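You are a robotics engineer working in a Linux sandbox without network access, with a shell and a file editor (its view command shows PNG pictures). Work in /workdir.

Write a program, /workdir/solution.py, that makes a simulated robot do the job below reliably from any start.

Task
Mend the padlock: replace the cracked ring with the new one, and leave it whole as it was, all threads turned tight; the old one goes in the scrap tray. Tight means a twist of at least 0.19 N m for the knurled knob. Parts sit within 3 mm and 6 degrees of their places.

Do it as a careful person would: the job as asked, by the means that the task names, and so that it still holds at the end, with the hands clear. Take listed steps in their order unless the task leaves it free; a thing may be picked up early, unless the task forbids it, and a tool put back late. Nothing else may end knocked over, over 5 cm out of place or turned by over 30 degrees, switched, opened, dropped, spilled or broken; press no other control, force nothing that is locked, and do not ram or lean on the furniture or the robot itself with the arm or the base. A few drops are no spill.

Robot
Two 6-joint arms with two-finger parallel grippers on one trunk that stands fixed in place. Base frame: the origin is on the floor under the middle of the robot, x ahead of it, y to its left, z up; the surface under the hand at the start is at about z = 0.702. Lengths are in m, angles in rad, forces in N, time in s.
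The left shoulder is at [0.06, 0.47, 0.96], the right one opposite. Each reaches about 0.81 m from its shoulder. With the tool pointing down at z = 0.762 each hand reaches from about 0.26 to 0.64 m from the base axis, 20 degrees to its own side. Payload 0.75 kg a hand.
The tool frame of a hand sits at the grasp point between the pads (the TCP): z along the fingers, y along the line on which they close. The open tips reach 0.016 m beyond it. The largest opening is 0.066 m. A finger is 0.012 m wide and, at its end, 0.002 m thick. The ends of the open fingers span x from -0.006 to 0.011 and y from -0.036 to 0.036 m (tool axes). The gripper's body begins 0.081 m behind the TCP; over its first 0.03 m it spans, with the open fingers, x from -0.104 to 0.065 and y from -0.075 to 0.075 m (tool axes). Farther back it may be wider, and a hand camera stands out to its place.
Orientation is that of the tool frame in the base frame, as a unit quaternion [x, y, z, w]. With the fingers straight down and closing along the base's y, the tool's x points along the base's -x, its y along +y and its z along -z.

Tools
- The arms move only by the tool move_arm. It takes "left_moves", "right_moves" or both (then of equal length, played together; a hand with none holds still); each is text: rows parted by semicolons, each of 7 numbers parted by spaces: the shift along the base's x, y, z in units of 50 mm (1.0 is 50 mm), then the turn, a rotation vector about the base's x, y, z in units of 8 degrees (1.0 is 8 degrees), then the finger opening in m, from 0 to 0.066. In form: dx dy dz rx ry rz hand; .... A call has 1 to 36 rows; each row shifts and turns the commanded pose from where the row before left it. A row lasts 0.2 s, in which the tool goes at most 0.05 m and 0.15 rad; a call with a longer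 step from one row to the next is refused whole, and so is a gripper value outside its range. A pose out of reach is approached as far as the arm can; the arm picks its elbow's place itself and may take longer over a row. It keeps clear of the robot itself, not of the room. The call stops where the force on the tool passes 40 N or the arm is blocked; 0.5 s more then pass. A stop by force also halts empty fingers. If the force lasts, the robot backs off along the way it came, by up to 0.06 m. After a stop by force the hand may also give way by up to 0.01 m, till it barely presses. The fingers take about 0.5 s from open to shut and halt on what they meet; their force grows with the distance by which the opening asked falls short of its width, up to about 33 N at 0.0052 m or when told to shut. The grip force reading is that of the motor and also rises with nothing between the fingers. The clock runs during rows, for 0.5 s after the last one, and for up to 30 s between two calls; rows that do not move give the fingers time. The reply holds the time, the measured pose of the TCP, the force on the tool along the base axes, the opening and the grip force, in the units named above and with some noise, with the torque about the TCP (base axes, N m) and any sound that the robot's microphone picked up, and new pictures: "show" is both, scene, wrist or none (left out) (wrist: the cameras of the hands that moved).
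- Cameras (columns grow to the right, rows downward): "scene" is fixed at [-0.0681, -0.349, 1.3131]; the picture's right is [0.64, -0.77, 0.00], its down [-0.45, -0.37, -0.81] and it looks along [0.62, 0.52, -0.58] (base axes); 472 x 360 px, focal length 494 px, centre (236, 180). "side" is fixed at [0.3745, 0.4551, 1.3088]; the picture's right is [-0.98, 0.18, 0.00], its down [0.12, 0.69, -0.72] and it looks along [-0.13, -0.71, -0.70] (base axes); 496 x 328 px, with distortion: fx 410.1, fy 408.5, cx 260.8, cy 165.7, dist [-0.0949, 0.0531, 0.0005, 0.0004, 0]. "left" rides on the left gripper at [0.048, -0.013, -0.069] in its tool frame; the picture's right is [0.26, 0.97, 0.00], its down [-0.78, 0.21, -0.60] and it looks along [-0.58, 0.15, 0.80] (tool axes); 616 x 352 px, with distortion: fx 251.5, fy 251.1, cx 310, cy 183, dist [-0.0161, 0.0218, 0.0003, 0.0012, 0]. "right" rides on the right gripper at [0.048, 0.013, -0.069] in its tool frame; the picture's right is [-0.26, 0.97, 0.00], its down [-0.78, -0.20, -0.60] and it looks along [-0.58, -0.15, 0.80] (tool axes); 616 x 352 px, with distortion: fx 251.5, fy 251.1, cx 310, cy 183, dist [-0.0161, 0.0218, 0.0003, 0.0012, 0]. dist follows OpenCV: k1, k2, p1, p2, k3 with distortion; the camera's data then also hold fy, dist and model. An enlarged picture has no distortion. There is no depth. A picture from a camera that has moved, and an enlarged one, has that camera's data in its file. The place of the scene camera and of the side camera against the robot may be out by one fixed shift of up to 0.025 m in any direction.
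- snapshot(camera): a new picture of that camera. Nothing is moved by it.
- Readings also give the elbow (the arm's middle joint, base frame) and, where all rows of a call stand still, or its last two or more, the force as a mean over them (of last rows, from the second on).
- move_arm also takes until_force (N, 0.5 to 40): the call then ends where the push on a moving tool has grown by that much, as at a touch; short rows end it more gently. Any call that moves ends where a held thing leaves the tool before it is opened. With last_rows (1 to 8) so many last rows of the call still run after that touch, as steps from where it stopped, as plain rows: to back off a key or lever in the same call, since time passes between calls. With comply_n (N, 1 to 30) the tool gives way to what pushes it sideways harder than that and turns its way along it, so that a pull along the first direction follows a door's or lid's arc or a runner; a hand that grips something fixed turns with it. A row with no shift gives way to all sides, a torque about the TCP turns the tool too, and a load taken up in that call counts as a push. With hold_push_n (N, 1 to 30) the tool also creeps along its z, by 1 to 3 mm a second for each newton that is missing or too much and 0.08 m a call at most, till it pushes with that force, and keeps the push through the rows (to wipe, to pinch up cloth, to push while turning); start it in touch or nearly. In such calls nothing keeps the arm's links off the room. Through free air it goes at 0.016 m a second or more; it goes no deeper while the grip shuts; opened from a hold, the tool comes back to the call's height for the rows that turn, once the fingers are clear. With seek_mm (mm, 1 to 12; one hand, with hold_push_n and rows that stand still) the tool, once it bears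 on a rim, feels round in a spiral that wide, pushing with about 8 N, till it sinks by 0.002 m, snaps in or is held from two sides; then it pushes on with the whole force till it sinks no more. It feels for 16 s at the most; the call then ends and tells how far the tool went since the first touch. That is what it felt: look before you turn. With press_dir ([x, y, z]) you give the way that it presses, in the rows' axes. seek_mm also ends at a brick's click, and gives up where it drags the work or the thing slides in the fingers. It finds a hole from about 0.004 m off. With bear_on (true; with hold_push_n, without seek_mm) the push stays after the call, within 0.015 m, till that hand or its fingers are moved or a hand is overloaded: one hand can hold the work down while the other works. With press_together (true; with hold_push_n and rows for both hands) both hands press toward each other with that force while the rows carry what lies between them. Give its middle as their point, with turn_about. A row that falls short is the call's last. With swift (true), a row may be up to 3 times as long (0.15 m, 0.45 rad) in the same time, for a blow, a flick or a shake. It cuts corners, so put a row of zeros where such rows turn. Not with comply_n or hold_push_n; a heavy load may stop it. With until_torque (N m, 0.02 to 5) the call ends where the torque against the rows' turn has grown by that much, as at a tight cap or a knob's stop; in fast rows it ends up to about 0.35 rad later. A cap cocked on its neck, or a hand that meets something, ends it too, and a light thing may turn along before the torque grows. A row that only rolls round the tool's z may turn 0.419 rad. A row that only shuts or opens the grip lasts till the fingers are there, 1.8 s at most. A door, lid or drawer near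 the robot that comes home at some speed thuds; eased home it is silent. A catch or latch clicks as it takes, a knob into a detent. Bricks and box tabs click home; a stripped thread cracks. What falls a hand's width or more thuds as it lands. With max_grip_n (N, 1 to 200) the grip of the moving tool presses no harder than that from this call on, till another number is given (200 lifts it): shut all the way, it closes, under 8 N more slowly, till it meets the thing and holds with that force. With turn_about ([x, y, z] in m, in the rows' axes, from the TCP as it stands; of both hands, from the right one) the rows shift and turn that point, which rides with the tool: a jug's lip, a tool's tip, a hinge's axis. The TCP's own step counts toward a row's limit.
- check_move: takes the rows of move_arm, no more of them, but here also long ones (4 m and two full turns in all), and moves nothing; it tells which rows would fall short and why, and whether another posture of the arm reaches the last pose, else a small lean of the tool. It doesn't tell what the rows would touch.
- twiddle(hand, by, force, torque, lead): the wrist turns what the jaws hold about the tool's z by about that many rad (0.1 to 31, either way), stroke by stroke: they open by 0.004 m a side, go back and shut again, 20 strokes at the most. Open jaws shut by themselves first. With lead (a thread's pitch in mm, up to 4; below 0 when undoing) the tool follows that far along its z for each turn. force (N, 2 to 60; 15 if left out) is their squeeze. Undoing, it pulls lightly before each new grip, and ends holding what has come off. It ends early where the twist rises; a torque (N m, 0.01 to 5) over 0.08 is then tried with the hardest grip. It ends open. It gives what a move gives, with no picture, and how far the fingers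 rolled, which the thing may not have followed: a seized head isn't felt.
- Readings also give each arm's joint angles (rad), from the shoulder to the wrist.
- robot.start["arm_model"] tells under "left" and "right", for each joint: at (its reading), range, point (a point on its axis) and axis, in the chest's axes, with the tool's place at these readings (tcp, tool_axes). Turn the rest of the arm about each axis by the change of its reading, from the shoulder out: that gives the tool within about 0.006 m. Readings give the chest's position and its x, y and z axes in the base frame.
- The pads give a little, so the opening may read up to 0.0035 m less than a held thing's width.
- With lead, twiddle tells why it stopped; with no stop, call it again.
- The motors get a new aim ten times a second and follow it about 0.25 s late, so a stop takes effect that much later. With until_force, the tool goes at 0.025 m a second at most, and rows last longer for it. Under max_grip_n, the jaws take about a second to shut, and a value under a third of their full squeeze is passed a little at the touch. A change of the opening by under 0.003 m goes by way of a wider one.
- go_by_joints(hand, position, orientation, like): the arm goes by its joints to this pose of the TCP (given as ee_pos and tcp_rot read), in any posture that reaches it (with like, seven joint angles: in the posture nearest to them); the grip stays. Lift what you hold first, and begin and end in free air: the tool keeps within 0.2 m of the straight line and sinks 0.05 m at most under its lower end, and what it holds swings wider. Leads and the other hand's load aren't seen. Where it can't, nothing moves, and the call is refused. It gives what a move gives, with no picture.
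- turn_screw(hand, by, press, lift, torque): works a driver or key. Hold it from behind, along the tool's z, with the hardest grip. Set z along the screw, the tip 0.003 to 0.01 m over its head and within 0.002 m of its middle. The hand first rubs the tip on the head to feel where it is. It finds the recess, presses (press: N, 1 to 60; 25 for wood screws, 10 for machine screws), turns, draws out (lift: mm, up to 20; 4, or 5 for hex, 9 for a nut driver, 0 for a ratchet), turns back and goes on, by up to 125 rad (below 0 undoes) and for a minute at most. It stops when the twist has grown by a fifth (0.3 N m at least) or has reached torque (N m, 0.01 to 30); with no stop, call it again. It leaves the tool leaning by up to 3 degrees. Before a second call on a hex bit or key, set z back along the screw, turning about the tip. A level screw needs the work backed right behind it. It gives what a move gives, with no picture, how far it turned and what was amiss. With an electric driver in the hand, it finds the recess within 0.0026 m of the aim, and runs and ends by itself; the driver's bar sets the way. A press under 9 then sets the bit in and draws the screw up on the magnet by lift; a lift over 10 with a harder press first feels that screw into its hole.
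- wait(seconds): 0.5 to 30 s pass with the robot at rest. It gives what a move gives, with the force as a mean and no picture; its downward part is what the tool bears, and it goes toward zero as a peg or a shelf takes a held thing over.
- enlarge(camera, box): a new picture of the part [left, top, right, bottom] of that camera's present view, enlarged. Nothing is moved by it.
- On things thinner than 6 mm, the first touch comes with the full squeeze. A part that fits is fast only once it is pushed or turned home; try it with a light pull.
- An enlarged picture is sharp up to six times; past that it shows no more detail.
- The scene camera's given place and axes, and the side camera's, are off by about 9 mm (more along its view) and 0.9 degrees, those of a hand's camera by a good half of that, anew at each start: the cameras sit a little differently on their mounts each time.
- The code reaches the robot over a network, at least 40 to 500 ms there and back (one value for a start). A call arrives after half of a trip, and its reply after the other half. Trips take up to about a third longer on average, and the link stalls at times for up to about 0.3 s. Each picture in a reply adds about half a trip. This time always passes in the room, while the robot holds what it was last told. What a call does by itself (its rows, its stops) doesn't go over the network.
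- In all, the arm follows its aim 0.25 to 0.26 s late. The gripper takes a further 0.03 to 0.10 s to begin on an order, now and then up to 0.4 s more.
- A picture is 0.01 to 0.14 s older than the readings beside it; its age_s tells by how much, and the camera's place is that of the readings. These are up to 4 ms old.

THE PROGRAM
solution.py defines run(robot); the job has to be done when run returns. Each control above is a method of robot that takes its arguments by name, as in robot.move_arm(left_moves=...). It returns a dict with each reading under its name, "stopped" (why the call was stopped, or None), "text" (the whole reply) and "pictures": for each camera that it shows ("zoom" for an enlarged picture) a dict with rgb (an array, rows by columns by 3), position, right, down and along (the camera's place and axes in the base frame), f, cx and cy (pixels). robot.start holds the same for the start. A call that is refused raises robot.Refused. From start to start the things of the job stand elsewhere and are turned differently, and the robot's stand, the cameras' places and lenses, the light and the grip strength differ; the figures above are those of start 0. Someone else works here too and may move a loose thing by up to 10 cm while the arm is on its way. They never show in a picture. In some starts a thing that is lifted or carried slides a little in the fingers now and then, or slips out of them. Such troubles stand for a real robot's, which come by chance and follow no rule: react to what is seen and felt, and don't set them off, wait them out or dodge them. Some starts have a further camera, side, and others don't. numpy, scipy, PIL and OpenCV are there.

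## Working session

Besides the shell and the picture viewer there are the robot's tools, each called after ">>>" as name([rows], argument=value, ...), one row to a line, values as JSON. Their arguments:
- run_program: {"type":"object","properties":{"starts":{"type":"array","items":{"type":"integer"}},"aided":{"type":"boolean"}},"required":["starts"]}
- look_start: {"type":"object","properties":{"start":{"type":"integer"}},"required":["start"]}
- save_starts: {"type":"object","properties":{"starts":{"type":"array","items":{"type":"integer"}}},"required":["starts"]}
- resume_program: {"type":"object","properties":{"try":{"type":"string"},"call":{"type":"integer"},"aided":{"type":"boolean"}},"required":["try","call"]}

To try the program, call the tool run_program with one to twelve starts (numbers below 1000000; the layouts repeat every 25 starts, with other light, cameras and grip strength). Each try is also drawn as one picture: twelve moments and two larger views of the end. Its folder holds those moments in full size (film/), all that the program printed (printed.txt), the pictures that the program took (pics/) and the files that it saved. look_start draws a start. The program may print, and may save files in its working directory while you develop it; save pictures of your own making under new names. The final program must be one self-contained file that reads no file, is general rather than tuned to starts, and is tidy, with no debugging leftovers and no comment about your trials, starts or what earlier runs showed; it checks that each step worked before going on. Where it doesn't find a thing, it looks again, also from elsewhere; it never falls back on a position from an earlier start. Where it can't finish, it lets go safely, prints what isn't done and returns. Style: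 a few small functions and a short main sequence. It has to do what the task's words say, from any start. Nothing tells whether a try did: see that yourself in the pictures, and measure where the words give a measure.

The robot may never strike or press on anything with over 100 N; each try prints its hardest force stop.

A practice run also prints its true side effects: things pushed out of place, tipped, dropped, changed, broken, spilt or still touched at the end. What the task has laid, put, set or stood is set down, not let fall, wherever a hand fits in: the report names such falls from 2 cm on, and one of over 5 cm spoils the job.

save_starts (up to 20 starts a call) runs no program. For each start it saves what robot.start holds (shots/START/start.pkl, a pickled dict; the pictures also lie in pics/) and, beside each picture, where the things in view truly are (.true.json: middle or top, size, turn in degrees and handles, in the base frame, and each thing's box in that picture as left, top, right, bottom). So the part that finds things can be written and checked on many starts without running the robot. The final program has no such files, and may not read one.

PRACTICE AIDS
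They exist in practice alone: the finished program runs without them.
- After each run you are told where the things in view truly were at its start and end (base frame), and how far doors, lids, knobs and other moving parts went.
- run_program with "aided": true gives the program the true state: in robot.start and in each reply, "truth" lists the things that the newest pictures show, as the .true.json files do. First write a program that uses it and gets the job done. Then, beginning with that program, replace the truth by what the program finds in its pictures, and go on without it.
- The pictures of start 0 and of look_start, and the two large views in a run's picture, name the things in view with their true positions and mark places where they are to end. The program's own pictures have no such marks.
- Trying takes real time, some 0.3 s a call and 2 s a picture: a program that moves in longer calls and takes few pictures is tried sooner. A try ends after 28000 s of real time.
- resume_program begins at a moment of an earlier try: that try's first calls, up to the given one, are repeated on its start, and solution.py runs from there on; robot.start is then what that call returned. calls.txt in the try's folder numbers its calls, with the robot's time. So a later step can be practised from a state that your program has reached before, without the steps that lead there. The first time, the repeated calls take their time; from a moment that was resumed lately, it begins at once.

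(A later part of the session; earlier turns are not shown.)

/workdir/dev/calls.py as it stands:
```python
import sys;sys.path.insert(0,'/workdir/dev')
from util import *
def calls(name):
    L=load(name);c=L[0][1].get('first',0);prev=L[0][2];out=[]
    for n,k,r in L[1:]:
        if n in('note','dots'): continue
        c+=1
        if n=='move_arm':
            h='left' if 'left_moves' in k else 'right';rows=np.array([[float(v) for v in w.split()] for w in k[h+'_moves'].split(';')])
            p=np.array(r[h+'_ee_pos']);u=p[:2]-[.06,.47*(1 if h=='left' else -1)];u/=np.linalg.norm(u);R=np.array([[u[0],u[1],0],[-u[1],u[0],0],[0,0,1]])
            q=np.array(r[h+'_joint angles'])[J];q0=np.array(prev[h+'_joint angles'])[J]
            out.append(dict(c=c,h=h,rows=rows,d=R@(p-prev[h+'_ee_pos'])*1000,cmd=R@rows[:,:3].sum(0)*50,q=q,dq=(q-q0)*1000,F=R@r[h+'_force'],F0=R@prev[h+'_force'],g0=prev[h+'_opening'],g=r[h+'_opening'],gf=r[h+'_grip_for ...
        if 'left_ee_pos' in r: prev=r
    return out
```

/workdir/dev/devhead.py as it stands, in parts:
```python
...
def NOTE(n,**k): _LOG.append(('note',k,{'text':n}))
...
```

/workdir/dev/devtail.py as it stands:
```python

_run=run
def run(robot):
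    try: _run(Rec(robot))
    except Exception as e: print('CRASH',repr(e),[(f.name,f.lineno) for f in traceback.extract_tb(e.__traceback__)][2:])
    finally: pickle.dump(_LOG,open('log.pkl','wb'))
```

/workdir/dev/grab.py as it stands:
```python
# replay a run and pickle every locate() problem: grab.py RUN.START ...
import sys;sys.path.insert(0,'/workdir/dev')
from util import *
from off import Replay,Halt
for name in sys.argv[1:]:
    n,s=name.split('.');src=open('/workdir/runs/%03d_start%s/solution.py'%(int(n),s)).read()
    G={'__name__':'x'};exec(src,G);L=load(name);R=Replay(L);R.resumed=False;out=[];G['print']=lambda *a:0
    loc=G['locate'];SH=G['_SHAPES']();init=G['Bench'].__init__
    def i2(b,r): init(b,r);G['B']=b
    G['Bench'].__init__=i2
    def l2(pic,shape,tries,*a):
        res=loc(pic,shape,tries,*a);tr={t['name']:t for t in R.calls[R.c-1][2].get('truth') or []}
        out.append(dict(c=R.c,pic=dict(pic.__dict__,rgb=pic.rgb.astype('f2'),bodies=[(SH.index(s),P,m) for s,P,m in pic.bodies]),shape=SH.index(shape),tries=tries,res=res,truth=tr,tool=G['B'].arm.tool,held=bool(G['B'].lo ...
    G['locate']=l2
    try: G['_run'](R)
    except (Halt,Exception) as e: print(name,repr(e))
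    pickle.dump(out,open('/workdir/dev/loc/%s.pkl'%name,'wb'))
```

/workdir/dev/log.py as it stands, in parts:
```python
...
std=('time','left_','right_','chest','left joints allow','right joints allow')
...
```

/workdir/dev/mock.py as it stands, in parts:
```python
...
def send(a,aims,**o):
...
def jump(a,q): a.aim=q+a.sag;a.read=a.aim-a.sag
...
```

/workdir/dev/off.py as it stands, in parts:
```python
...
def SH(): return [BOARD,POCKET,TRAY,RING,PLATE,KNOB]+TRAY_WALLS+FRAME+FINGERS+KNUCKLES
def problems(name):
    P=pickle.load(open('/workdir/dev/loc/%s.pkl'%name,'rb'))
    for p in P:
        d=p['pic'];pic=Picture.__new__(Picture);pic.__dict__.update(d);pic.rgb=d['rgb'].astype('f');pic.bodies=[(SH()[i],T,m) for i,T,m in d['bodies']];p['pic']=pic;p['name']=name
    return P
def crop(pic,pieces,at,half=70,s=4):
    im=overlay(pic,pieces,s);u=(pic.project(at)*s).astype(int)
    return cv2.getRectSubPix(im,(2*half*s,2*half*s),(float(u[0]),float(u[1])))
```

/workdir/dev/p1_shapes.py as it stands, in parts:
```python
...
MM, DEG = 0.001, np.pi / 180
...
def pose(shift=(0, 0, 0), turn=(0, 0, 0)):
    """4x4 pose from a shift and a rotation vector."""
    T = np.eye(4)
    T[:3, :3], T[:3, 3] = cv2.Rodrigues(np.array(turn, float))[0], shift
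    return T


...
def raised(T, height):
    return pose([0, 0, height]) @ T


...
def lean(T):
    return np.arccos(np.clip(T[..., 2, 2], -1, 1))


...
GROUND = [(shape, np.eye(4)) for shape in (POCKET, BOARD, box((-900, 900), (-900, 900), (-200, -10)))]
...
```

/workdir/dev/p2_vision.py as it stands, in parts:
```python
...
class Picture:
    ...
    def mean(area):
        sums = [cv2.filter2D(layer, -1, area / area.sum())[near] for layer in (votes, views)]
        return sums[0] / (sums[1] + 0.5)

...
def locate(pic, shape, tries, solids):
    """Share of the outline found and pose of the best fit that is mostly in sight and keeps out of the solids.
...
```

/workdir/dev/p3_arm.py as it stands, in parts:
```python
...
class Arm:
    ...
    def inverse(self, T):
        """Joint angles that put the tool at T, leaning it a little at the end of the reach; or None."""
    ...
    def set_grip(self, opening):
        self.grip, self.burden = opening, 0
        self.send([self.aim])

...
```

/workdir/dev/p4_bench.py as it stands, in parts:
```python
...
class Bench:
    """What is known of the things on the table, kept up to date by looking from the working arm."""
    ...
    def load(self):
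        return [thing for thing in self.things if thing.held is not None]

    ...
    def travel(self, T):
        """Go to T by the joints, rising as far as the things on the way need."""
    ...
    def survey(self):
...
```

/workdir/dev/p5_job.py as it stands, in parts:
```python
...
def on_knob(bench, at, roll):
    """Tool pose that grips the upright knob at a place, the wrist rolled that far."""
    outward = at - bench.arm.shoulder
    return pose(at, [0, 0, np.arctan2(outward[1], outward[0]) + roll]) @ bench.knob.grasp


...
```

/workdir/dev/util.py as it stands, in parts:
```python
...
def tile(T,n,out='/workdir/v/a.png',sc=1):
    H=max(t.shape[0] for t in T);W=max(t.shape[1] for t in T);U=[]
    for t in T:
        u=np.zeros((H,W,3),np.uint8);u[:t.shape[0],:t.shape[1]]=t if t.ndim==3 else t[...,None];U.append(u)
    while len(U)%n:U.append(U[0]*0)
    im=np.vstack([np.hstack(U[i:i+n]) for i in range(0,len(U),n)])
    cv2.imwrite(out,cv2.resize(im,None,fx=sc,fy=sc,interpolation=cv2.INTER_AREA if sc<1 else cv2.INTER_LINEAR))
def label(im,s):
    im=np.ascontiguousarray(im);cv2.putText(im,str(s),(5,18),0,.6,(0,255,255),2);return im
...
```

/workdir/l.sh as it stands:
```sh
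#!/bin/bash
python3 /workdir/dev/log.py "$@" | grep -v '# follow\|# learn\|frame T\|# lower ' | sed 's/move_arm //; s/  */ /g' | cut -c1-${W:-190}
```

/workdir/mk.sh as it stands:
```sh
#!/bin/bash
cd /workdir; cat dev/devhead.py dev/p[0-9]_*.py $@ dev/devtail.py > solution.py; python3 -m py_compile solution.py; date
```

```bash
cd /workdir && cat > /tmp/s4.py <<'E'
exec(open('/workdir/dev/calls.py').read())
L=load(sys.argv[1]);on=False;h='right';q0=None
for n,k,r in L[1:]:
    if n=='note' and r['text'] in('wait','still','roll','z','jump'): on=True;print('\n'+r['text'])
    elif on and 'time' in r and n!='go_by_joints':
        q=np.array(r[h+'_joint angles'])[J];p=np.array(r[h+'_ee_pos'])
        if q0 is None:q0=q;p0=p;u=p[:2]-[.06,-.47];u/=np.linalg.norm(u);R=np.array([[u[0],u[1],0],[-u[1],u[0],0],[0,0,1]])
        F=R@r.get(h+'_mean force',r[h+'_force'])
        print('q%s z%.1f F(%.1f %.1f %.1f) |'%(((q-q0)*1000).round().astype(int)[[1,2,4]],(p-p0)[2]*1000,*F),end=' ')
E
python3 /tmp/s4.py 20.23 | sed 's/  */ /g'
```

```text
wait
q[0 0 0] z0.0 F(3.4 -0.2 0.0) | q[0 0 0] z-0.1 F(3.1 -0.0 0.0) | q[-2 2 0] z-0.1 F(2.8 0.1 0.0) | q[-2 2 0] z-0.1 F(2.7 0.2 -0.1) | q[-2 2 0] z-0.1 F(2.1 -0.0 0.0) | q[-2 4 0] z-0.1 F(2.1 0.1 -0.1) | q[-2 4 0] z-0.1 F(2.0 0.0 0.0) | q[-2 4 0] z-0.1 F(1.7 0.1 -0.1) | q[-2 4 0] z-0.1 F(1.6 -0.0 -0.1) | q[-2 4 0] z-0.1 F(1.6 -0.1 -0.1) | q[-2 4 -1] z-0.1 F(1.5 -0.2 -0.2) | q[-2 5 -1] z-0.1 F(1.4 0.1 0.1) | 
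still
q[-2 5 -1] z-0.1 F(1.2 0.1 -0.5) | q[-3 5 -1] z0.0 F(1.3 0.2 0.2) | q[-3 5 -1] z0.0 F(1.2 0.1 -0.0) | q[-3 5 -1] z0.0 F(1.1 0.2 -0.1) | q[-3 5 -1] z0.0 F(0.8 0.0 0.1) | q[-3 5 -1] z0.1 F(1.0 0.1 0.0) | q[-3 5 -1] z0.1 F(1.1 -0.1 -0.2) | q[-3 5 -1] z0.1 F(0.8 -0.2 -0.2) | q[-3 5 -1] z0.1 F(0.5 0.0 0.0) | q[-3 5 -1] z0.2 F(0.8 0.0 -0.0) | q[-3 5 -1] z0.2 F(1.1 0.1 -0.3) | q[-3 5 -1] z0.2 F(0.8 0.2 -0.0) | 
roll
q[ -2 -10 7] z3.9 F(1.1 -0.0 0.4) | q[ 2 -10 11] z2.4 F(-3.1 -0.3 -0.2) | q[ 12 -43 32] z5.3 F(-3.2 -0.1 0.2) | q[ 2 18 -8] z-5.7 F(3.5 -0.0 -0.6) | q[ 9 -24 21] z1.5 F(-3.8 -0.1 -0.1) | q[ 5 -14 7] z1.2 F(2.6 0.1 0.1) | q[ 5 -15 11] z1.2 F(0.2 0.0 -0.2) | q[ -2 28 -17] z-7.8 F(4.4 -0.4 -0.7) | q[ 7 -19 20] z1.2 F(-3.2 -0.1 -0.4) | q[ 4 -12 11] z0.9 F(2.0 -0.1 0.2) | q[ 0 14 -1] z-4.6 F(1.9 -0.2 -0.6) | q[-2 16 -5] z-4.4 F(1.5 -0.3 -0.8) | 
z
q[-2 16 -5] z-4.2 F(0.6 -0.1 -0.1) | q[-2 14 -3] z-4.0 F(-0.4 -0.1 -0.7) | q[-2 14 -7] z-3.8 F(0.6 -0.2 -0.3) | q[0 4 4] z-1.4 F(-3.0 0.0 -0.3) | q[0 4 4] z-1.2 F(-1.9 -0.2 -0.1) | q[ 0 -10 7] z2.4 F(-3.1 0.0 -0.1) | q[ 4 -14 9] z2.1 F(-1.4 -0.1 -0.1) | q[ 5 -17 16] z2.4 F(-3.5 -0.0 -0.2) | q[ 5 -17 16] z2.5 F(-3.4 0.1 0.1) | q[ 7 -28 23] z4.0 F(-4.1 0.0 0.1) | q[ 7 -29 23] z4.0 F(-4.3 0.1 0.3) | q[ 4 -17 13] z3.3 F(2.0 0.3 0.5) | 
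jump
q[ 2 -10 7] z2.1 F(3.3 0.2 0.2) | q[ 2 -10 7] z2.0 F(3.1 -0.1 -0.1) | q[ 2 -10 6] z2.0 F(3.1 0.1 0.0) | q[ 2 -8 6] z2.0 F(2.7 0.1 0.0) | q[ 0 -8 6] z1.9 F(2.6 -0.4 0.3) | q[ 0 -8 6] z2.0 F(2.1 -0.2 -0.2) | q[ 0 -7 6] z2.0 F(1.9 0.1 -0.3) | q[ 0 -7 6] z2.0 F(1.8 -0.0 -0.1) | 
```

```bash
cd /workdir && cat > dev/x5.py <<'E'
def run(robot):
    b=Bench(robot);b.survey();a=b.arm
    T=raised(on_knob(b,b.knob.pose[:3,3],0),0.05)
    b.travel(T);q=a.inverse(T);a.jump(q)
    NOTE('roll')
    for k in range(4): a.jump(q+a.leftward*.05*(-1)**k)
    for k in range(2): a.jump(q+a.leftward*.3*(-1)**k)
    for k in range(4): a.jump(q+a.leftward*2.6*(-1)**k)
    a.jump(q)
    NOTE('z')
    for h in (2,4,6,8,10,12,14,12,8,4,0,-2,-4,-6,-8,-10,-12,20,-20): a.jump(a.inverse(raised(T,h*MM)))
    NOTE('wait')
    u=(T[:3,3]-a.shoulder)*[1,1,0];u/=norm(u)
    for h in (0,1,2,3,2,1,0,-1,-2,-3,0): a.jump(a.inverse(pose(u*h*MM)@T))
    NOTE('still')
    for k in range(4):
        a.send([a.aim+a.leftward*.2]*2);a.jump(q);a.set_grip(.03+.01*(k%2));a.send([a.aim+np.r_[0,1,0,0,-1,0]*.0005]*3)
E
./mk.sh dev/x5.py
```

```text
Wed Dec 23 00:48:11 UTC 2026
```

>>> run_program(starts=[23])

```text
start 23: the program ran to its end; ended at 91 s after 66 calls; force stops 0; side effects: none; picture: runs/021_start23/film.png
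truly, at the start (base frame, m): letter ring middle [0.425, 0.0, 0.73], turned -90.0 degrees; letter ring middle [0.425, 0.0, 0.742], turned -90.0 degrees; letter ring middle [0.425, 0.0, 0.754], turned -90.0 degrees; new ring middle [0.523, 0.05, 0.713], turned -119.0 degrees; end plate middle [0.444, 0.0, 0.777], turned -90.0 degrees; knurled knob middle [0.425, 0.0, 0.792], turned -90.0 degrees; cracked ring middle [0.425, 0.0, 0.766], turned -90.0 degrees; scrap top [0.365, 0.133, 0.716], turned -2.0 degrees; scrap tray middle [0.365, 0.133, 0.723], turned -2.0 degrees; padlock frame middle [0.444, 0.0, 0.751], turned -90.0 degrees; mending board middle [0.425, 0.0, 0.711], turned -90.0 degrees; steel tray middle [0.61, 0.475, 0.716], turned -88.0 degrees; striped rag middle [0.82, 0.12, 0.956], its own corners [[0.787, 0.302, 0.942], [0.748, -0.006, 0.942], [0.916, 0.007, 0.942], [0.934, 0.194, 0.942]], 60% lying open; cable lock middle [0.864, 0.274, 0.951], turned -98.0 degrees
truly, at the end (base frame, m): letter ring middle [0.425, 0.0, 0.73], turned -90.0 degrees; letter ring middle [0.425, 0.0, 0.742], turned -90.0 degrees; letter ring middle [0.425, 0.0, 0.754], turned -90.0 degrees; new ring middle [0.523, 0.05, 0.713], turned -119.0 degrees; end plate middle [0.444, 0.0, 0.777], turned -90.0 degrees; knurled knob middle [0.425, 0.0, 0.792], turned -90.0 degrees; cracked ring middle [0.425, 0.0, 0.766], turned -90.0 degrees; scrap top [0.365, 0.133, 0.716], turned -2.0 degrees; padlock frame middle [0.444, 0.0, 0.751], turned -90.0 degrees; mending board middle [0.425, 0.0, 0.711], turned -90.0 degrees; scrap tray middle [0.365, 0.133, 0.723], turned -2.0 degrees; striped rag middle [0.82, 0.12, 0.956], its own corners [[0.787, 0.302, 0.942], [0.748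, -0.006, 0.942], [0.916, 0.007, 0.942], [0.934, 0.194, 0.942]], 60% lying open; spanner middle [0.34, 0.7, 0.706], turned -10.0 degrees; steel tray middle [0.61, 0.475, 0.716], turned -88.0 degrees
```

```bash
cd /workdir && sed -i "s/ and n!='go_by_joints'//; s/print('q%s z%.1f F(%.1f %.1f %.1f) |'%(/print('%.1fs'%(r['time']-t0),'q%s r%.1f z%.1f F(%.1f %.1f %.1f) |'%(/; s/(p-p0)\[2\]\*1000/(R@(p-p0))[0]*1000,(p-p0)[2]*1000/" /tmp/s4.py; echo "    if 'time' in r: t0=r['time']" >> /tmp/s4.py; python3 /tmp/s4.py 21.23 | sed 's/  */ /g'
```

```text
roll
0.8s q[0 0 0] r0.0 z0.0 F(-2.5 0.2 -0.2) | 0.9s q[ -7 29 -23] r-0.2 z-4.9 F(2.4 0.6 -0.4) | 0.8s q[ -5 22 -16] r-0.5 z-3.4 F(1.3 -0.1 -1.0) | 0.9s q[ -9 29 -25] r0.1 z-4.3 F(4.2 0.0 -1.2) | 1.0s q[-3 -6 -4] r1.7 z3.6 F(1.2 -0.6 -0.1) | 1.2s q[ -3 10 -11] r0.6 z-0.4 F(1.0 0.3 -0.2) | 2.9s q[-10 22 -21] r0.8 z-0.8 F(3.6 -0.1 0.1) | 4.6s q[ -7 8 -12] r1.4 z1.7 F(2.4 -0.4 0.4) | 4.6s q[-5 -4 -2] r1.0 z4.2 F(-3.2 -0.5 -0.1) | 4.6s q[ 7 -35 17] r1.6 z7.1 F(-4.0 0.0 0.0) | 2.6s q[ 0 5 -4] r-0.3 z-1.3 F(-1.5 0.7 0.3) | 
z
0.8s q[ 4 -20 12] r0.4 z4.2 F(-2.9 -0.5 0.2) | 0.8s q[ 4 -21 14] r0.3 z4.6 F(-1.9 -0.5 -0.9) | 0.8s q[ 4 -35 26] r0.3 z8.2 F(-2.1 0.0 -0.4) | 0.8s q[ 5 -56 33] r2.4 z14.2 F(0.5 -0.2 0.3) | 0.8s q[ 4 -20 19] r-0.9 z3.9 F(-1.0 -0.2 -0.9) | 0.8s q[ 2 -16 17] r-0.9 z4.1 F(2.7 0.6 -1.8) | 0.8s q[ 4 -30 31] r-1.6 z7.0 F(-1.1 0.6 -0.6) | 0.7s q[ 4 -44 35] r-0.2 z11.4 F(-1.7 -0.9 -0.9) | 0.8s q[-2 -6 3] r0.2 z2.7 F(4.2 -0.2 -0.6) | 0.8s q[ -7 26 -18] r-0.6 z-3.3 F(5.4 -0.2 -1.3) | 0.8s q[-12 47 -35] r-0.4 z-6.8 F(4.8 0.4 -1.0) | 0.8s q[ 4 -25 10] r1.8 z5.8 F(-3.5 -0.4 0.9) | 0.8s q[ 0 -16 0] r2.6 z4.4 F(0.5 -0.1 1.7) | 0.8s q[ -7 29 -26] r0.7 z-4.4 F(2.7 0.3 0.2) | 0.8s q[ -3 19 -23] r1.5 z-3.2 F(1.1 -1.2 1.2) | 0.7s q[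 -5 24 -32] r2.4 z-3.8 F(1.7 -0.4 -0.7) | 0.8s q[-10 48 -46] r1.2 z-8.5 F(3.2 -0.2 0.8) | 0.9s q[-23 17 3] r-1.4 z8.6 F(0.2 0.2 -0.4) | 0.8s q[ 2 26 -42] r3.1 z-8.6 F(-0.4 0.3 0.4) | 
wait
0.9s q[ 12 -46 24] r1.4 z6.5 F(-2.4 0.6 0.8) | 0.8s q[ 4 10 -9] r-0.8 z-5.0 F(-1.2 0.5 -1.1) | 0.8s q[ 2 12 -14] r0.5 z-4.9 F(1.0 -0.3 -1.7) | 0.7s q[-12 59 -51] r0.9 z-9.9 F(5.7 -0.5 -1.9) | 0.8s q[ -5 21 -26] r1.9 z-3.2 F(-0.4 0.3 -0.6) | 0.8s q[-10 36 -35] r1.2 z-4.6 F(4.0 -0.3 -0.8) | 0.8s q[-10 36 -28] r0.0 z-4.2 F(3.8 -0.1 -1.0) | 0.8s q[-12 38 -23] r-1.2 z-4.2 F(4.9 0.1 -1.4) | 0.8s q[-5 21 -4] r-2.3 z-2.4 F(-2.0 0.2 -1.0) | 0.8s q[-5 17 3] r-3.4 z-1.7 F(-1.5 0.1 -0.7) | 0.8s q[ -2 -13 7] r0.6 z4.5 F(-3.4 0.8 -0.5) | 
still
1.0s q[ -7 29 -18] r-0.8 z-4.2 F(-2.5 0.9 -0.4) | 0.9s q[-3 -7 2] r0.8 z4.5 F(-0.4 0.0 0.0) | 1.0s q[ -2 -11 5] r0.7 z4.4 F(-2.1 -0.1 0.0) | 1.2s q[-5 -2 -4] r1.5 z3.9 F(1.7 -0.3 0.2) | 1.0s q[-5 -2 -5] r1.8 z3.8 F(1.6 1.0 0.3) | 0.9s q[ 0 -18 7] r1.6 z5.5 F(-2.3 -0.4 -0.1) | 1.0s q[ -3 -11 0] r2.1 z5.1 F(1.6 0.1 0.5) | 1.2s q[-14 55 -37] r-1.2 z-7.8 F(4.2 0.1 -0.3) | 1.0s q[ -9 29 -18] r-0.7 z-4.0 F(-2.0 -0.5 -0.7) | 0.9s q[ -7 26 -18] r-0.6 z-3.0 F(-0.8 -0.5 -1.4) | 0.8s q[-12 35 -26] r-0.0 z-2.9 F(2.0 0.2 -0.4) | 1.2s q[-12 35 -26] r-0.0 z-2.9 F(4.0 0.0 -0.6) | 1.1s q[ -5 -11 2] r1.8 z6.1 F(0.1 0.3 0.1) | 1.0s q[ -9 12 -12] r1.2 z1.4 F(2.4 -0.1 0.7) | 1.0s q[-16 50 -37] r-0.4 z-6.0 F(4.8 0.0 -0.6) | 1.2s q[-12 45 -32] r-0.6 z-5.8 F(1.4 0.0 -0.6) | 
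```

```bash
cd /workdir && for s in 6 11 13 19 3; do echo == $s; ./l.sh 19.$s | grep "TROUBLE" | head -4 | cut -c1-70 | tr '\n' ' '; echo; done; python3 - <<'E'
exec(open('/workdir/dev/calls.py').read())
for s in '6 11 13 4 0 3'.split():
    L=load('19.'+s);C={x['c']:x for x in calls('19.'+s)};c=0;on=False;print('==',s)
    for n,k,r in L[1:]:
        if n not in('note','dots'): c+=1
        if n=='note' and r['text']=='started': on=True
        if n=='note' and r['text']=='TROUBLE' and s=='6': break
        if not on: continue
        if n=='move_arm' and abs(C[c]['dq'][5])>400 and C[c]['gf']>5 or n=='move_arm' and r['stopped']:
            x=C[c];print('\n',c,'roll %.1f d'%(x['dq'][5]/1000),x['d'].round(1),'g %.1f'%(x['g']*1000),(r['stopped'] or '')[11:75].replace('(left hand): the','').replace('(right hand): the',''),end=' ')
        if n=='enlarge':
            t={t['name']:t for t in r['truth']}
            if 'knurled knob' in t: print('| true %d'%(t['knurled knob']['centre'][2]*1000-711.5),t['knurled knob']['yaw'],t['padlock frame']['yaw'],t['mending board']['yaw'],end=' ')
        if n=='note' and r['text']=='inspect': print('est %.1f'%(k['T'][2,3]*1000),end=' ')
        if n=='note' and r['text']=='twists': print(k['twists'][2:],end=' ')
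E
```

```text
== 6
228 # TROUBLE why=the knob is not where it should be 244 # TROUBLE why=the knob is not to be found 258 # TROUBLE why=the knob is not to be found 272 # TROUBLE why=the knob is not to be found 
== 11
118 # TROUBLE why=the new ring is not where it should be 
== 13
242 # TROUBLE why=stopped in row 32 (left hand): the held thing left t 251 # TROUBLE why=stopped in row 32 (left hand): the held thing left t 261 # TROUBLE why=stopped in row 17 (left hand): the held thing left t 270 # TROUBLE why=stopped in row 17 (left hand): the held thing left t 
== 19
164 # TROUBLE why=the knob is not where it should be 180 # TROUBLE why=the knob is not to be found 194 # TROUBLE why=the knob is not to be found 208 # TROUBLE why=the knob is not to be found 
== 3
105 # TROUBLE why=the new ring is not where it should be 132 # TROUBLE why=a pose is out of reach 145 # TROUBLE why=the new ring is not where it should be 
== 6
| true 86 -166.0 -91.0 -90.0 est 87.3 
 196 roll -5.2 d [-0.8 -0.8 -1. ] g 25.9 row 15  torque grew by the amount asked; the com | true 85 -102.0 -90.0 -90.0 est 86.5 
 201 roll -5.2 d [-0.4 -1.5 -0.9] g 25.9  | true 84 -37.0 -89.0 -90.0 est 85.9 
 209 roll -5.2 d [-1.5 -0.7 -0.6] g 25.9  | true 83 26.0 -91.0 -90.0 est 84.9 
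 213 roll -1.5 d [ 1.  -0.7 -0.1] g 25.9 row 7  torque grew by the amount asked; the comm | true 83 -58.0 -91.0 -90.0 est 83.7 
 220 roll -5.2 d [-0.1 -1.1 -1. ] g 25.4  | true 82 7.0 -90.0 -90.0 est 83.1 
 226 roll -5.2 d [-0.2 -1.2 -0.8] g 25.4  | true 25 -6.0 -2.0 -90.0 est 80.9 == 11
| true 86 178.0 -90.0 -90.0 est 87.0 
 259 roll -2.1 d [ 1.3 -0.3 -0.1] g 25.4 row 8  torque grew by the amount asked; the comm | true 86 57.0 -89.0 -90.0 est 86.7 
 265 roll -5.2 d [-0.7  0.6 -0.7] g 25.3  | true 85 121.0 -91.0 -90.0 est 85.3 
 272 roll -5.2 d [ 0.4  0.8 -1.5] g 25.3  | true 84 -176.0 -91.0 -90.0 est 84.3 
 277 roll -0.8 d [0.2 1.2 0. ] g 25.5 row 6  torque grew by the amount asked; the comm | true 84 141.0 -89.0 -90.0 est 84.2 
 281 roll -5.2 d [-0.1  0.8 -1.8] g 25.6  | true 83 -153.0 -89.0 -90.0 est 83.3 
 284 roll -5.2 d [-0.   0.3 -2.2] g 25.2  | true 82 -87.0 -89.0 -90.0 est 82.3 
 289 roll -4.0 d [-0.6  0.4 -1.2] g 25.3  
 290 roll -1.2 d [-0.1 -0.8  0.2] g 25.3  | true 81 32.0 -33.0 -34.0 est 81.5 
 294 roll 0.0 d [0.3 0.4 0.2] g 25.5 row 2  torque grew by the amount asked; the comm | true 81 32.0 -33.0 -34.0 est 82.6 [0.07, 0.04, 0.03, 0.07, 0.05, 0.06, 0.06, 0.08, 0.07, 0.06, 0.06, 0.07, 0.08, 0.06, 0.07, 0.05, 0.07, 0.06, 0.06, 0.09, 0.02, 0.03, 0.06, 0.04, 0.06, 0.05, 0.04, 0.06] | true 80 -1.0 -35.0 -34.0 est 81.7 | true 80 -1.0 -35.0 -34.0 est 81.8 == 13
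| true 86 -153.0 -90.0 -90.0 est 87.0 
 218 roll -5.2 d [-1.2 -1.2 -0.4] g 25.3  | true 85 -90.0 -91.0 -90.0 est 86.3 
 221 roll -5.2 d [-0.4  0.3 -0.5] g 25.4  | true 84 -30.0 -91.0 -90.0 est 85.1 
 225 roll -5.2 d [-0.5  0.4 -0.9] g 25.4  | true 83 32.0 -91.0 -90.0 est 84.2 
 229 roll -5.2 d [-0.1 -0.6 -0.5] g 25.6  | true 82 94.0 -91.0 -90.0 est 83.3 
 233 roll -5.2 d [-1.3  1.  -0.6] g 25.8  | true 81 157.0 -91.0 -90.0 est 82.2 
 237 roll -4.0 d [ 0.1 -0.5 -0.1] g 25.9  
 238 roll -1.2 d [-0.5  0.2 -0.4] g 25.9  | true 80 -141.0 -91.0 -90.0 est 81.0 
 242 roll -3.3 d [-0.5  1.5  2.6] g 0.0 row 32  held thing left the tool; the commanded  | true 80 112.0 -90.0 -90.0 est 81.0 
 251 roll -3.3 d [-0.6  0.5  3.1] g 0.0 row 32  held thing left the tool; the commanded  | true 80 109.0 -90.0 -91.0 est 80.8 
 261 roll -1.5 d [ -3.9 -20.4   1.4] g 0.0 row 17  held thing left the tool; the commanded  | true 80 109.0 -90.0 -91.0 est 80.9 
 270 roll -1.5 d [ -2.9 -18.4   0.4] g 0.0 row 17  held thing left the tool; the commanded  | true 80 106.0 -92.0 -92.0 est 80.5 
 279 roll -0.0 d [ 0.6  1.  -1.2] g 25.6 row 1  torque grew by the amount asked; the comm | true 80 106.0 -91.0 -92.0 est 80.2 [0.09, 0.16, 0.19, 0.15, 0.08, 0.15, 0.21, 0.24, 0.28, 0.32, 0.43] | true 80 104.0 -93.0 -92.0 est 80.3 == 4
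| true 86 -146.0 -90.0 -90.0 est 87.2 
 179 roll -5.2 d [-1.  -0.8 -0.9] g 25.4  | true 85 -84.0 -91.0 -90.0 est 86.3 
 182 roll -5.2 d [-0.1  0.4 -0.3] g 25.4  | true 84 -23.0 -91.0 -90.0 est 85.4 
 185 roll -5.2 d [ 0.2 -1.1 -0.2] g 25.4  | true 83 37.0 -91.0 -90.0 est 84.5 
 189 roll -5.2 d [-0.3 -0.9 -0.4] g 25.4  | true 82 97.0 -91.0 -90.0 est 83.5 
 192 roll -5.2 d [ 0.6 -1.6  0. ] g 25.4  | true 81 156.0 -91.0 -90.0 est 82.4 
 196 roll -4.0 d [ 0.8 -1.3 -0.1] g 25.4  
 197 roll -1.2 d [-0.5 -1.   0. ] g 25.4  | true 80 -144.0 -91.0 -90.0 est 81.1 
 201 roll -1.6 d [0.8 0.2 0.1] g 26.0 row 18  torque grew by the amount asked; the com | true 80 127.0 -89.0 -90.0 est 80.1 [0.11, 0.13, 0.3, 0.43, 0.39] | true 80 124.0 -91.0 -90.0 est 80.2 == 0
| true 86 -65.0 -90.0 -90.0 est 87.2 
 196 roll 1.6 d [ 2.3 -0.2  0.2] g 25.5 row 7  torque grew by the amount asked; the com | true 86 -159.0 -91.0 -90.0 est 86.6 
 203 roll 1.0 d [-0.  -0.4  0.5] g 25.5 row 7  torque grew by the amount asked; the com | true 86 144.0 -90.0 -90.0 est 86.5 
 208 roll 5.2 d [ 0.3 -0.5 -0.5] g 25.9  | true 85 -152.0 -91.0 -90.0 est 85.4 
 213 roll 5.2 d [ 0.6  0.  -0.6] g 25.2  | true 84 -84.0 -91.0 -90.0 est 84.2 
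 216 roll 2.9 d [-0.4 -0.9 -0.1] g 25.2 row 11  torque grew by the amount asked; the co | true 83 109.0 -91.0 -90.0 est 83.9 
 224 roll 5.2 d [ 1.  -2.2 -0.5] g 25.9  | true 82 172.0 -91.0 -90.0 est 82.8 
 230 roll 5.2 d [ 0.3 -1.1 -0.2] g 25.9  | true 81 -122.0 -91.0 -90.0 est 81.8 
 236 roll 4.0 d [-0.2 -1.7 -0.3] g 25.5  
 237 roll 1.2 d [ 0.5  0.7 -0.2] g 25.5  | true 80 -57.0 -90.0 -90.0 est 80.6 
 240 roll 2.0 d [ 0.2 -0.2  0.1] g 25.2 row 20  torque grew by the amount asked; the co | true 80 -171.0 -90.0 -90.0 est 81.1 [0.04, 0.1, 0.13, 0.12, 0.17, 0.1, 0.16, 0.13, 0.14, 0.12, 0.15, 0.14, 0.18, 0.19, 0.22, 0.28, 0.29, 0.3, 0.28, 0.33, 0.35] | true 80 167.0 -91.0 -90.0 est 80.9 == 3
| true 86 -161.0 -91.0 -90.0 est 86.9 
 260 roll -0.5 d [0.5 0.5 0.2] g 25.9 row 5  torque grew by the amount asked; the comm | true 86 169.0 -91.0 -90.0 est 86.9 
 263 roll -5.2 d [-0.5 -1.5 -1.1] g 25.9  | true 85 -127.0 -91.0 -90.0 est 85.7 
 267 roll -5.2 d [ 0.  -0.3 -1. ] g 25.7  | true 84 -63.0 -91.0 -90.0 est 84.8 
 271 roll -5.2 d [-0.6 -0.  -0.7] g 25.2  | true 83 1.0 -91.0 -90.0 est 83.8 
 276 roll -5.2 d [-1.1 -0.6 -1. ] g 25.2  | true 82 63.0 -91.0 -90.0 est 82.7 
 281 roll -5.2 d [-0.1 -1.7 -1.4] g 25.4  | true 81 125.0 -91.0 -90.0 est 81.5 
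 285 roll -4.0 d [ 0.2 -1.8 -0.6] g 25.7  
 286 roll -1.2 d [-0.9  0.3 -0.1] g 25.7  | true 80 -173.0 -91.0 -90.0 est 80.5 
 290 roll -1.3 d [ 1.3  1.4 -0.2] g 25.9 row 15  torque grew by the amount asked; the com | true 80 116.0 -89.0 -90.0 est 80.3 [0.09, 0.11, 0.17, 0.19, 0.15, 0.32, 0.32] | true 80 113.0 -91.0 -90.0 est 80.4 
```

```bash
cd /workdir && cat > dev/moves.py <<'E'
# where things truly moved between pictures: moves.py RUN.START [lo hi]
import sys;sys.path.insert(0,'/workdir/dev')
from util import *
L=load(sys.argv[1]);c=L[0][1].get('first',0);last={};lo,hi=map(int,sys.argv[2:4]) if sys.argv[2:] else (0,1e9);B=None
for n,k,r in L[1:]:
    if n not in('note','dots'): c+=1
    if n=='note' and lo<=c<=hi and r['text'] in('TROUBLE','STEP'): print(c,'#',*k.values())
    if n=='note' and lo<=c<=hi and r['text'] in('inspect','match'): print(c,' ',r['text'],k['thing'],'%.2f'%k.get('share',k.get('score')),(k['T'][:3,3]*1000).round(1),'tilt %.0f'%np.degrees(np.arccos(min(k['T'][2,2],1))))
    tr=r.get('truth') or [];i=0;out=[]
    for t in tr:
        if t['name']=='mending board': B=np.r_[t['centre'][:2],.712]
    for t in tr:
        nm=t['name']
        if nm=='letter ring': nm+=str(i);i+=1
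        if not any(w in nm for w in('ring','knob','plate','frame','board','scrap tray')) or B is None: continue
        v=np.r_[np.array(t['centre'])*1000,t['yaw'],t['tilt']]
        if nm not in last or abs(v-last[nm]).max()>2.5:
            if nm in last: out.append('%s %s'%(nm,(v-np.r_[B*1000,0,0]).round().astype(int)))
            last[nm]=v
    if out and lo<=c<=hi: print(c,'; '.join(out))
E
(python3 dev/moves.py 19.19 150 170; python3 dev/moves.py 19.3 100 160; python3 dev/moves.py 19.11 108 135;python3 dev/moves.py 19.13 | grep letter ) | sed 's/  */ /g'
```

```text
153 end plate [ 19 -1 83 -90 1]
154 end plate [ 19 -1 79 -90 1]
155 end plate [ 19 -1 76 -90 1]
156 end plate [ 19 -1 73 -90 1]
157 end plate [ 20 -1 70 -90 1]
158 end plate [ 20 -1 65 -90 1]
162 inspect end plate 0.94 [19.4 -0.6 65.6] tilt 0
162 # fit_on end plate
162 # screw_on knob
163 knurled knob [ 29 138 11 36 0]
164 inspect knob 0.15 [ 8.4 78.7 11. ] tilt 0
164 # the knob is not where it should be
168 # screw_on knob
170 inspect knob 0.17 [ 4.9 72.3 14.6] tilt 15
102 inspect cracked ring 0.83 [ 0.9 -114. 8.6] tilt 6
102 # scrap cracked ring
102 # fit_on new ring
103 new ring [49 74 6 18 0]
105 inspect new ring 0.09 [ 64.7 108. 5.9] tilt 0
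105 # the new ring is not where it should be
109 # fit_on new ring
112 inspect new ring 0.21 [ 65.1 109. 6. ] tilt 0
114 match new ring 0.47 [49.3 73.1 2. ] tilt 0
117 inspect new ring 0.97 [49. 74.1 6.1] tilt 0
120 inspect new ring 0.98 [48.9 74. 6.4] tilt 0
125 new ring [49 74 10 18 0]
126 new ring [49 74 15 18 0]
127 new ring [51 73 50 18 1]
129 inspect new ring 0.86 [50.9 73.1 50.4] tilt 0
130 new ring [ 0 -1 103 -90 1]
132 inspect new ring 0.81 [ -0.5 -1.7 103.8] tilt 0
132 # a pose is out of reach
133 new ring [ -2 -1 123 -90 1]
134 new ring [ -2 0 144 -90 2]
135 # fit_on new ring
136 new ring [ 52 100 57 -14 45]
137 new ring [ 51 101 39 -14 45]
138 new ring [ 51 100 24 -13 45]
139 new ring [ 49 100 20 -13 45]
140 new ring [ 50 101 17 -14 45]
142 new ring [ 55 95 6 -23 0]
145 inspect new ring 0.35 [54.3 95.1 18.3] tilt 90
145 # the new ring is not where it should be
149 # fit_on new ring
152 inspect new ring 0.27 [50.8 98.2 17.8] tilt 90
154 match new ring 0.53 [55.6 95.4 2. ] tilt 0
157 inspect new ring 0.95 [54.7 95.2 6.1] tilt 0
160 inspect new ring 0.97 [54.2 95.6 6.9] tilt 0
118 inspect new ring 0.39 [ 92.9 -49.3 6.7] tilt 11
118 # the new ring is not where it should be
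122 # fit_on new ring
125 inspect new ring 0.95 [ 99.9 -42.2 2.3] tilt 19
128 inspect new ring 0.76 [ 99. -42.8 3.3] tilt 20
135 new ring [ 97 -44 5 24 21]
242 letter ring0 [ 1 -3 21 -88 12]; letter ring1 [ 1 -6 33 -88 12]; letter ring2 [ 1 -8 45 -87 12]; new ring [ 1 -11 56 -87 12]; end plate [ 20 -13 67 -90 12]; knurled knob [ 1 -16 82 112 12]; padlock frame [ 20 -7 42 -90 12]
244 letter ring0 [ 1 -2 20 -88 7]; letter ring1 [ 1 -3 32 -88 7]; letter ring2 [ 1 -5 44 -87 7]; new ring [ 1 -6 56 -87 7]; end plate [ 20 -8 66 -90 7]; knurled knob [ 1 -9 81 112 7]; padlock frame [ 20 -4 41 -90 7]
245 letter ring0 [ 1 0 18 -88 0]; letter ring1 [ 1 0 30 -88 0]; letter ring2 [ 1 1 42 -87 0]; new ring [ 1 1 54 -87 0]; end plate [ 20 0 65 -90 0]; knurled knob [ 1 0 80 112 0]; padlock frame [ 20 0 39 -90 0]
251 letter ring0 [ 0 -4 21 -87 12]; letter ring1 [ 0 -6 33 -87 12]; letter ring2 [ 0 -9 45 -84 12]; new ring [ 0 -12 56 -83 12]; end plate [ 19 -14 67 -90 12]; knurled knob [ 0 -17 82 109 12]; padlock frame [ 19 -8 42 -91 12]
253 letter ring0 [ 0 -2 19 -87 5]; letter ring1 [ 0 -3 31 -87 5]; letter ring2 [ 0 -4 43 -84 5]; new ring [ 0 -5 55 -84 5]; end plate [ 19 -6 66 -91 5]; knurled knob [ 0 -6 81 109 5]; padlock frame [ 19 -3 41 -91 5]
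254 letter ring0 [ 0 -1 18 -87 0]; letter ring1 [ 0 -1 30 -87 0]; letter ring2 [ 0 0 42 -83 0]; new ring [ 0 0 54 -83 0]; end plate [ 19 -1 65 -90 0]; knurled knob [ 0 0 80 109 0]; padlock frame [ 19 -1 39 -90 0]
270 letter ring0 [ 1 -2 20 -87 3]; letter ring1 [ 1 -2 32 -87 3]; letter ring2 [ 1 -2 44 -83 3]; new ring [ 2 -3 56 -83 3]; end plate [ 21 -4 66 -91 3]; knurled knob [ 2 -4 82 106 3]; padlock frame [ 20 -3 41 -92 3]; mending board [ 0 0 -1 -92 0]
271 letter ring0 [ 0 -1 18 -87 0]; letter ring1 [ 0 -1 30 -87 0]; letter ring2 [ 0 -1 42 -83 0]; new ring [ 1 -1 54 -83 0]; end plate [ 19 -2 65 -91 0]; knurled knob [ 1 -1 80 106 0]; padlock frame [ 19 -1 40 -92 0]
```

```bash
cd /workdir && for s in 0 11 7 3 4 6 19 13; do echo -n "$s: "; ./l.sh 19.$s | grep "# letters" | sed 's/# letters score=//; s/flip=/f/; s/turn=/t/; s/seen=0\.\(..\).*/s\1/' | tr '\n' '|'; echo; done; python3 - <<'E'
exec(open('/workdir/dev/calls.py').read())
for s in '7 3 19 4 13 0 11 8 18 6 22 23'.split():
    C=calls('19.'+s);L=load('19.'+s)
    tw=[x['r'][x['h']+'_wrist_torque'][2]*np.sign(x['rows'][:,5].sum())*-1 for x in C if abs(x['dq'][5])>5000 and abs(x['dq'][:5]).max()<60]
    print(s,'free twist %.3f+-%.3f'%(np.mean(tw),np.std(tw)),'gf %.1f'%max(x['gf'] for x in C),'pulls',' '.join('%.1f'%k['pull'] for n,k,r in L if n=='note' and r['text']=='pull'))
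E
export OMP_NUM_THREADS=1 OPENBLAS_NUM_THREADS=1; (python3 dev/grab.py 19.0 19.11 19.7 19.3 19.4 19.6 & python3 dev/grab.py 19.19 19.13 19.8 19.23; wait)
```

```text
0: 108 0.7661 f0 t260 s22|118 0.7118 f0 t1 s27|121 0.6286 f0 t359 s27|136 0.7116 f0 t0 s23|
11: 125 0.7449 f0 t105 s40|128 0.7252 f0 t357 s39|138 0.5777 f1 t269 s34|148 0.757 f0 t359 s34|154 0 f1 t359 seen=0|163 0 f1 t359 seen=0|173 0 f1 t359 seen=0|176 0.7776 f0 t359 s35|184 0.5555 f0 t0 s34|187 0.7028 f0 t0 s34|206 0.7783 f0 t3 s36|
7: 101 0 f1 t359 seen=0|109 0.8374 f0 t233 s22|112 0.7276 f0 t1 s22|127 0.7304 f0 t359 s14|
3: 117 0.754 f0 t107 s22|120 0.844 f0 t0 s21|129 0.8272 f0 t0 s25|132 0.6515 f1 t45 s25|157 0.8058 f0 t65 s22|160 0.8218 f0 t0 s20|168 0.7812 f0 t0 s25|171 0.7141 f0 t0 s25|202 0.8165 f0 t0 s20|
4: 102 0.7768 f0 t69 s13|110 0.834 f0 t250 s22|113 0.6842 f0 t0 s22|128 0.6553 f0 t0 s16|
6: 112 0.8705 f0 t82 s24|122 0.6347 f0 t0 s27|125 0.6326 f0 t349 s28|140 0.8168 f0 t0 s24|
19: 100 0 f1 t359 seen=0|103 0 f1 t359 seen=0|115 0.6622 f0 t224 s27|118 0.7676 f0 t0 s27|134 0.77 f0 t0 s25|
13: 110 0.781 f0 t217 s22|113 0.6993 f0 t0 s23|122 0.6728 f0 t0 s28|125 0.662 f0 t0 s28|156 0.7222 f0 t0 s24|
7 free twist 0.046+-0.030 gf 33.8 pulls 7.9 2.8 2.8 2.9 3.4 1.7 2.2 2.1 1.9 3.5 4.0 2.8 3.3 8.9
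3 free twist 0.044+-0.027 gf 33.9 pulls 7.3 7.6 2.2 1.8 2.5 3.5 2.1 1.8 2.0 2.5 1.7 2.2 3.4 4.4 2.9 2.4 8.0
19 free twist 0.029+-0.023 gf 33.8 pulls 5.3 1.0 2.6 4.1 3.5 3.0 0.7 1.9 0.6 3.1 4.2
4 free twist 0.035+-0.024 gf 33.7 pulls 6.4 1.8 1.3 4.3 2.8 1.3 1.6 2.1 1.4 2.4 3.9 2.5 2.1 6.6
13 free twist 0.039+-0.029 gf 33.7 pulls 7.6 2.4 1.3 3.4 2.6 1.8 2.2 1.6 1.9 3.2 3.0 2.6 2.3 6.1
0 free twist 0.038+-0.024 gf 34.0 pulls 6.8 4.0 8.3 1.1 1.9 2.9 3.1 2.2 2.2 2.0 1.0 3.7 3.7 1.8 2.8 6.1
11 free twist 0.043+-0.022 gf 33.6 pulls 7.7 6.5 1.9 1.4 2.7 2.5 0.3 2.4 0.1 2.3 3.1 2.6 3.4 2.7 4.0 3.5 2.5 2.1 5.9
8 free twist 0.041+-0.025 gf 33.6 pulls 8.5 6.6 2.2 1.5 2.4 4.5 2.0 2.1
18 free twist 0.040+-0.050 gf 33.1 pulls 
6 free twist 0.034+-0.023 gf 33.7 pulls 4.4 8.1 1.1 2.0 3.3 2.9 0.9 1.7 1.9 1.9 2.7 3.6 2.0 1.8 8.5
22 free twist 0.040+-0.035 gf 33.7 pulls 
23 free twist 0.046+-0.019 gf 33.8 pulls 5.5 3.4 6.8 2.2 2.5 2.3 3.0 0.9 2.6
19.19 Trouble('no success with the knob')
19.8 Trouble('no success with the cracked ring')
19.23 Trouble('no success with the cracked ring')
19.11 TypeError('slice indices must be integers or None or have an __index__ method')
19.7 TypeError('slice indices must be integers or None or have an __index__ method')
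19.6 Trouble('no success with the knob')
```

```bash
cd /workdir && export OMP_NUM_THREADS=1 OPENBLAS_NUM_THREADS=1
cat > /tmp/s1.py <<'E'
exec(open('/workdir/dev/off.py').read())
ims=[]
for name in '19.0 19.11 19.7 19.3 19.4 19.6 19.19 19.13 19.8 19.23'.split():
    out=[]
    for p in problems(name):
        sh=SH()[p['shape']];pic=p['pic']
        if len(p['tries'])<2 or p['res'][0]<.38: continue
        R=[locate(pic,sh,[t],GROUND) for t in p['tries']]
        if R[0][0]<.8 or R[1][0]>R[0][0]+.04: out.append('%d%s %.2f/%.2f dz%.1f t%.0f'%(p['c'],'??TRPK'[p['shape']],R[0][0],R[1][0],(R[1][1][2,3]-R[0][1][2,3])*1000,lean(R[1][1])/DEG))
        if (name,p['c']) in(('19.8',89),('19.23',87),('19.11',118)): ims+=[label(crop(pic,[(sh,R[0][1])],R[0][1][:3,3],140,2),name)]
    print(name,' | '.join(out))
tile(ims,3)
E
python3 /tmp/s1.py
```

```text
19.0 55K 0.78/0.81 dz0.9 t0 | 175K 0.80/0.80 dz0.1 t1
19.11 59K 0.77/0.79 dz1.0 t1 | 97T 0.83/0.88 dz0.7 t3 | 118R 0.29/0.39 dz2.7 t11 | 125R 0.40/0.95 dz-1.7 t19 | 128R 0.34/0.76 dz6.6 t20 | 237K 0.82/0.87 dz0.9 t1
19.7 52K 0.71/0.71 dz0.0 t2 | 157K 0.78/0.75 dz0.0 t0
19.3 55K 0.79/0.71 dz-0.8 t6 | 79R 0.83/0.87 dz-0.3 t3 | 102R 0.73/0.83 dz-1.5 t6
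19.4 90T 0.60/0.85 dz-2.6 t7 | 99R 0.85/0.92 dz-0.7 t8
19.6 99T 0.78/0.81 dz-0.4 t1 | 234K 0.28/0.36 dz-3.0 t14 | 248K 0.31/0.37 dz-4.7 t11 | 262K 0.31/0.35 dz-4.3 t10 | 276K 0.33/0.37 dz-1.4 t9 | 332K 0.33/0.37 dz-1.9 t12
19.19 100R 0.70/0.96 dz-3.0 t20 | 103R 0.47/0.98 dz-2.9 t25
19.13 98T 0.81/0.85 dz-0.9 t2
19.8 89R 0.78/0.86 dz-2.8 t4 | 112T 0.82/0.87 dz-0.1 t2 | 142T 0.78/0.93 dz-0.5 t2
19.23 61P 0.80/0.91 dz0.9 t1 | 145T 0.76/0.81 dz1.4 t4
```

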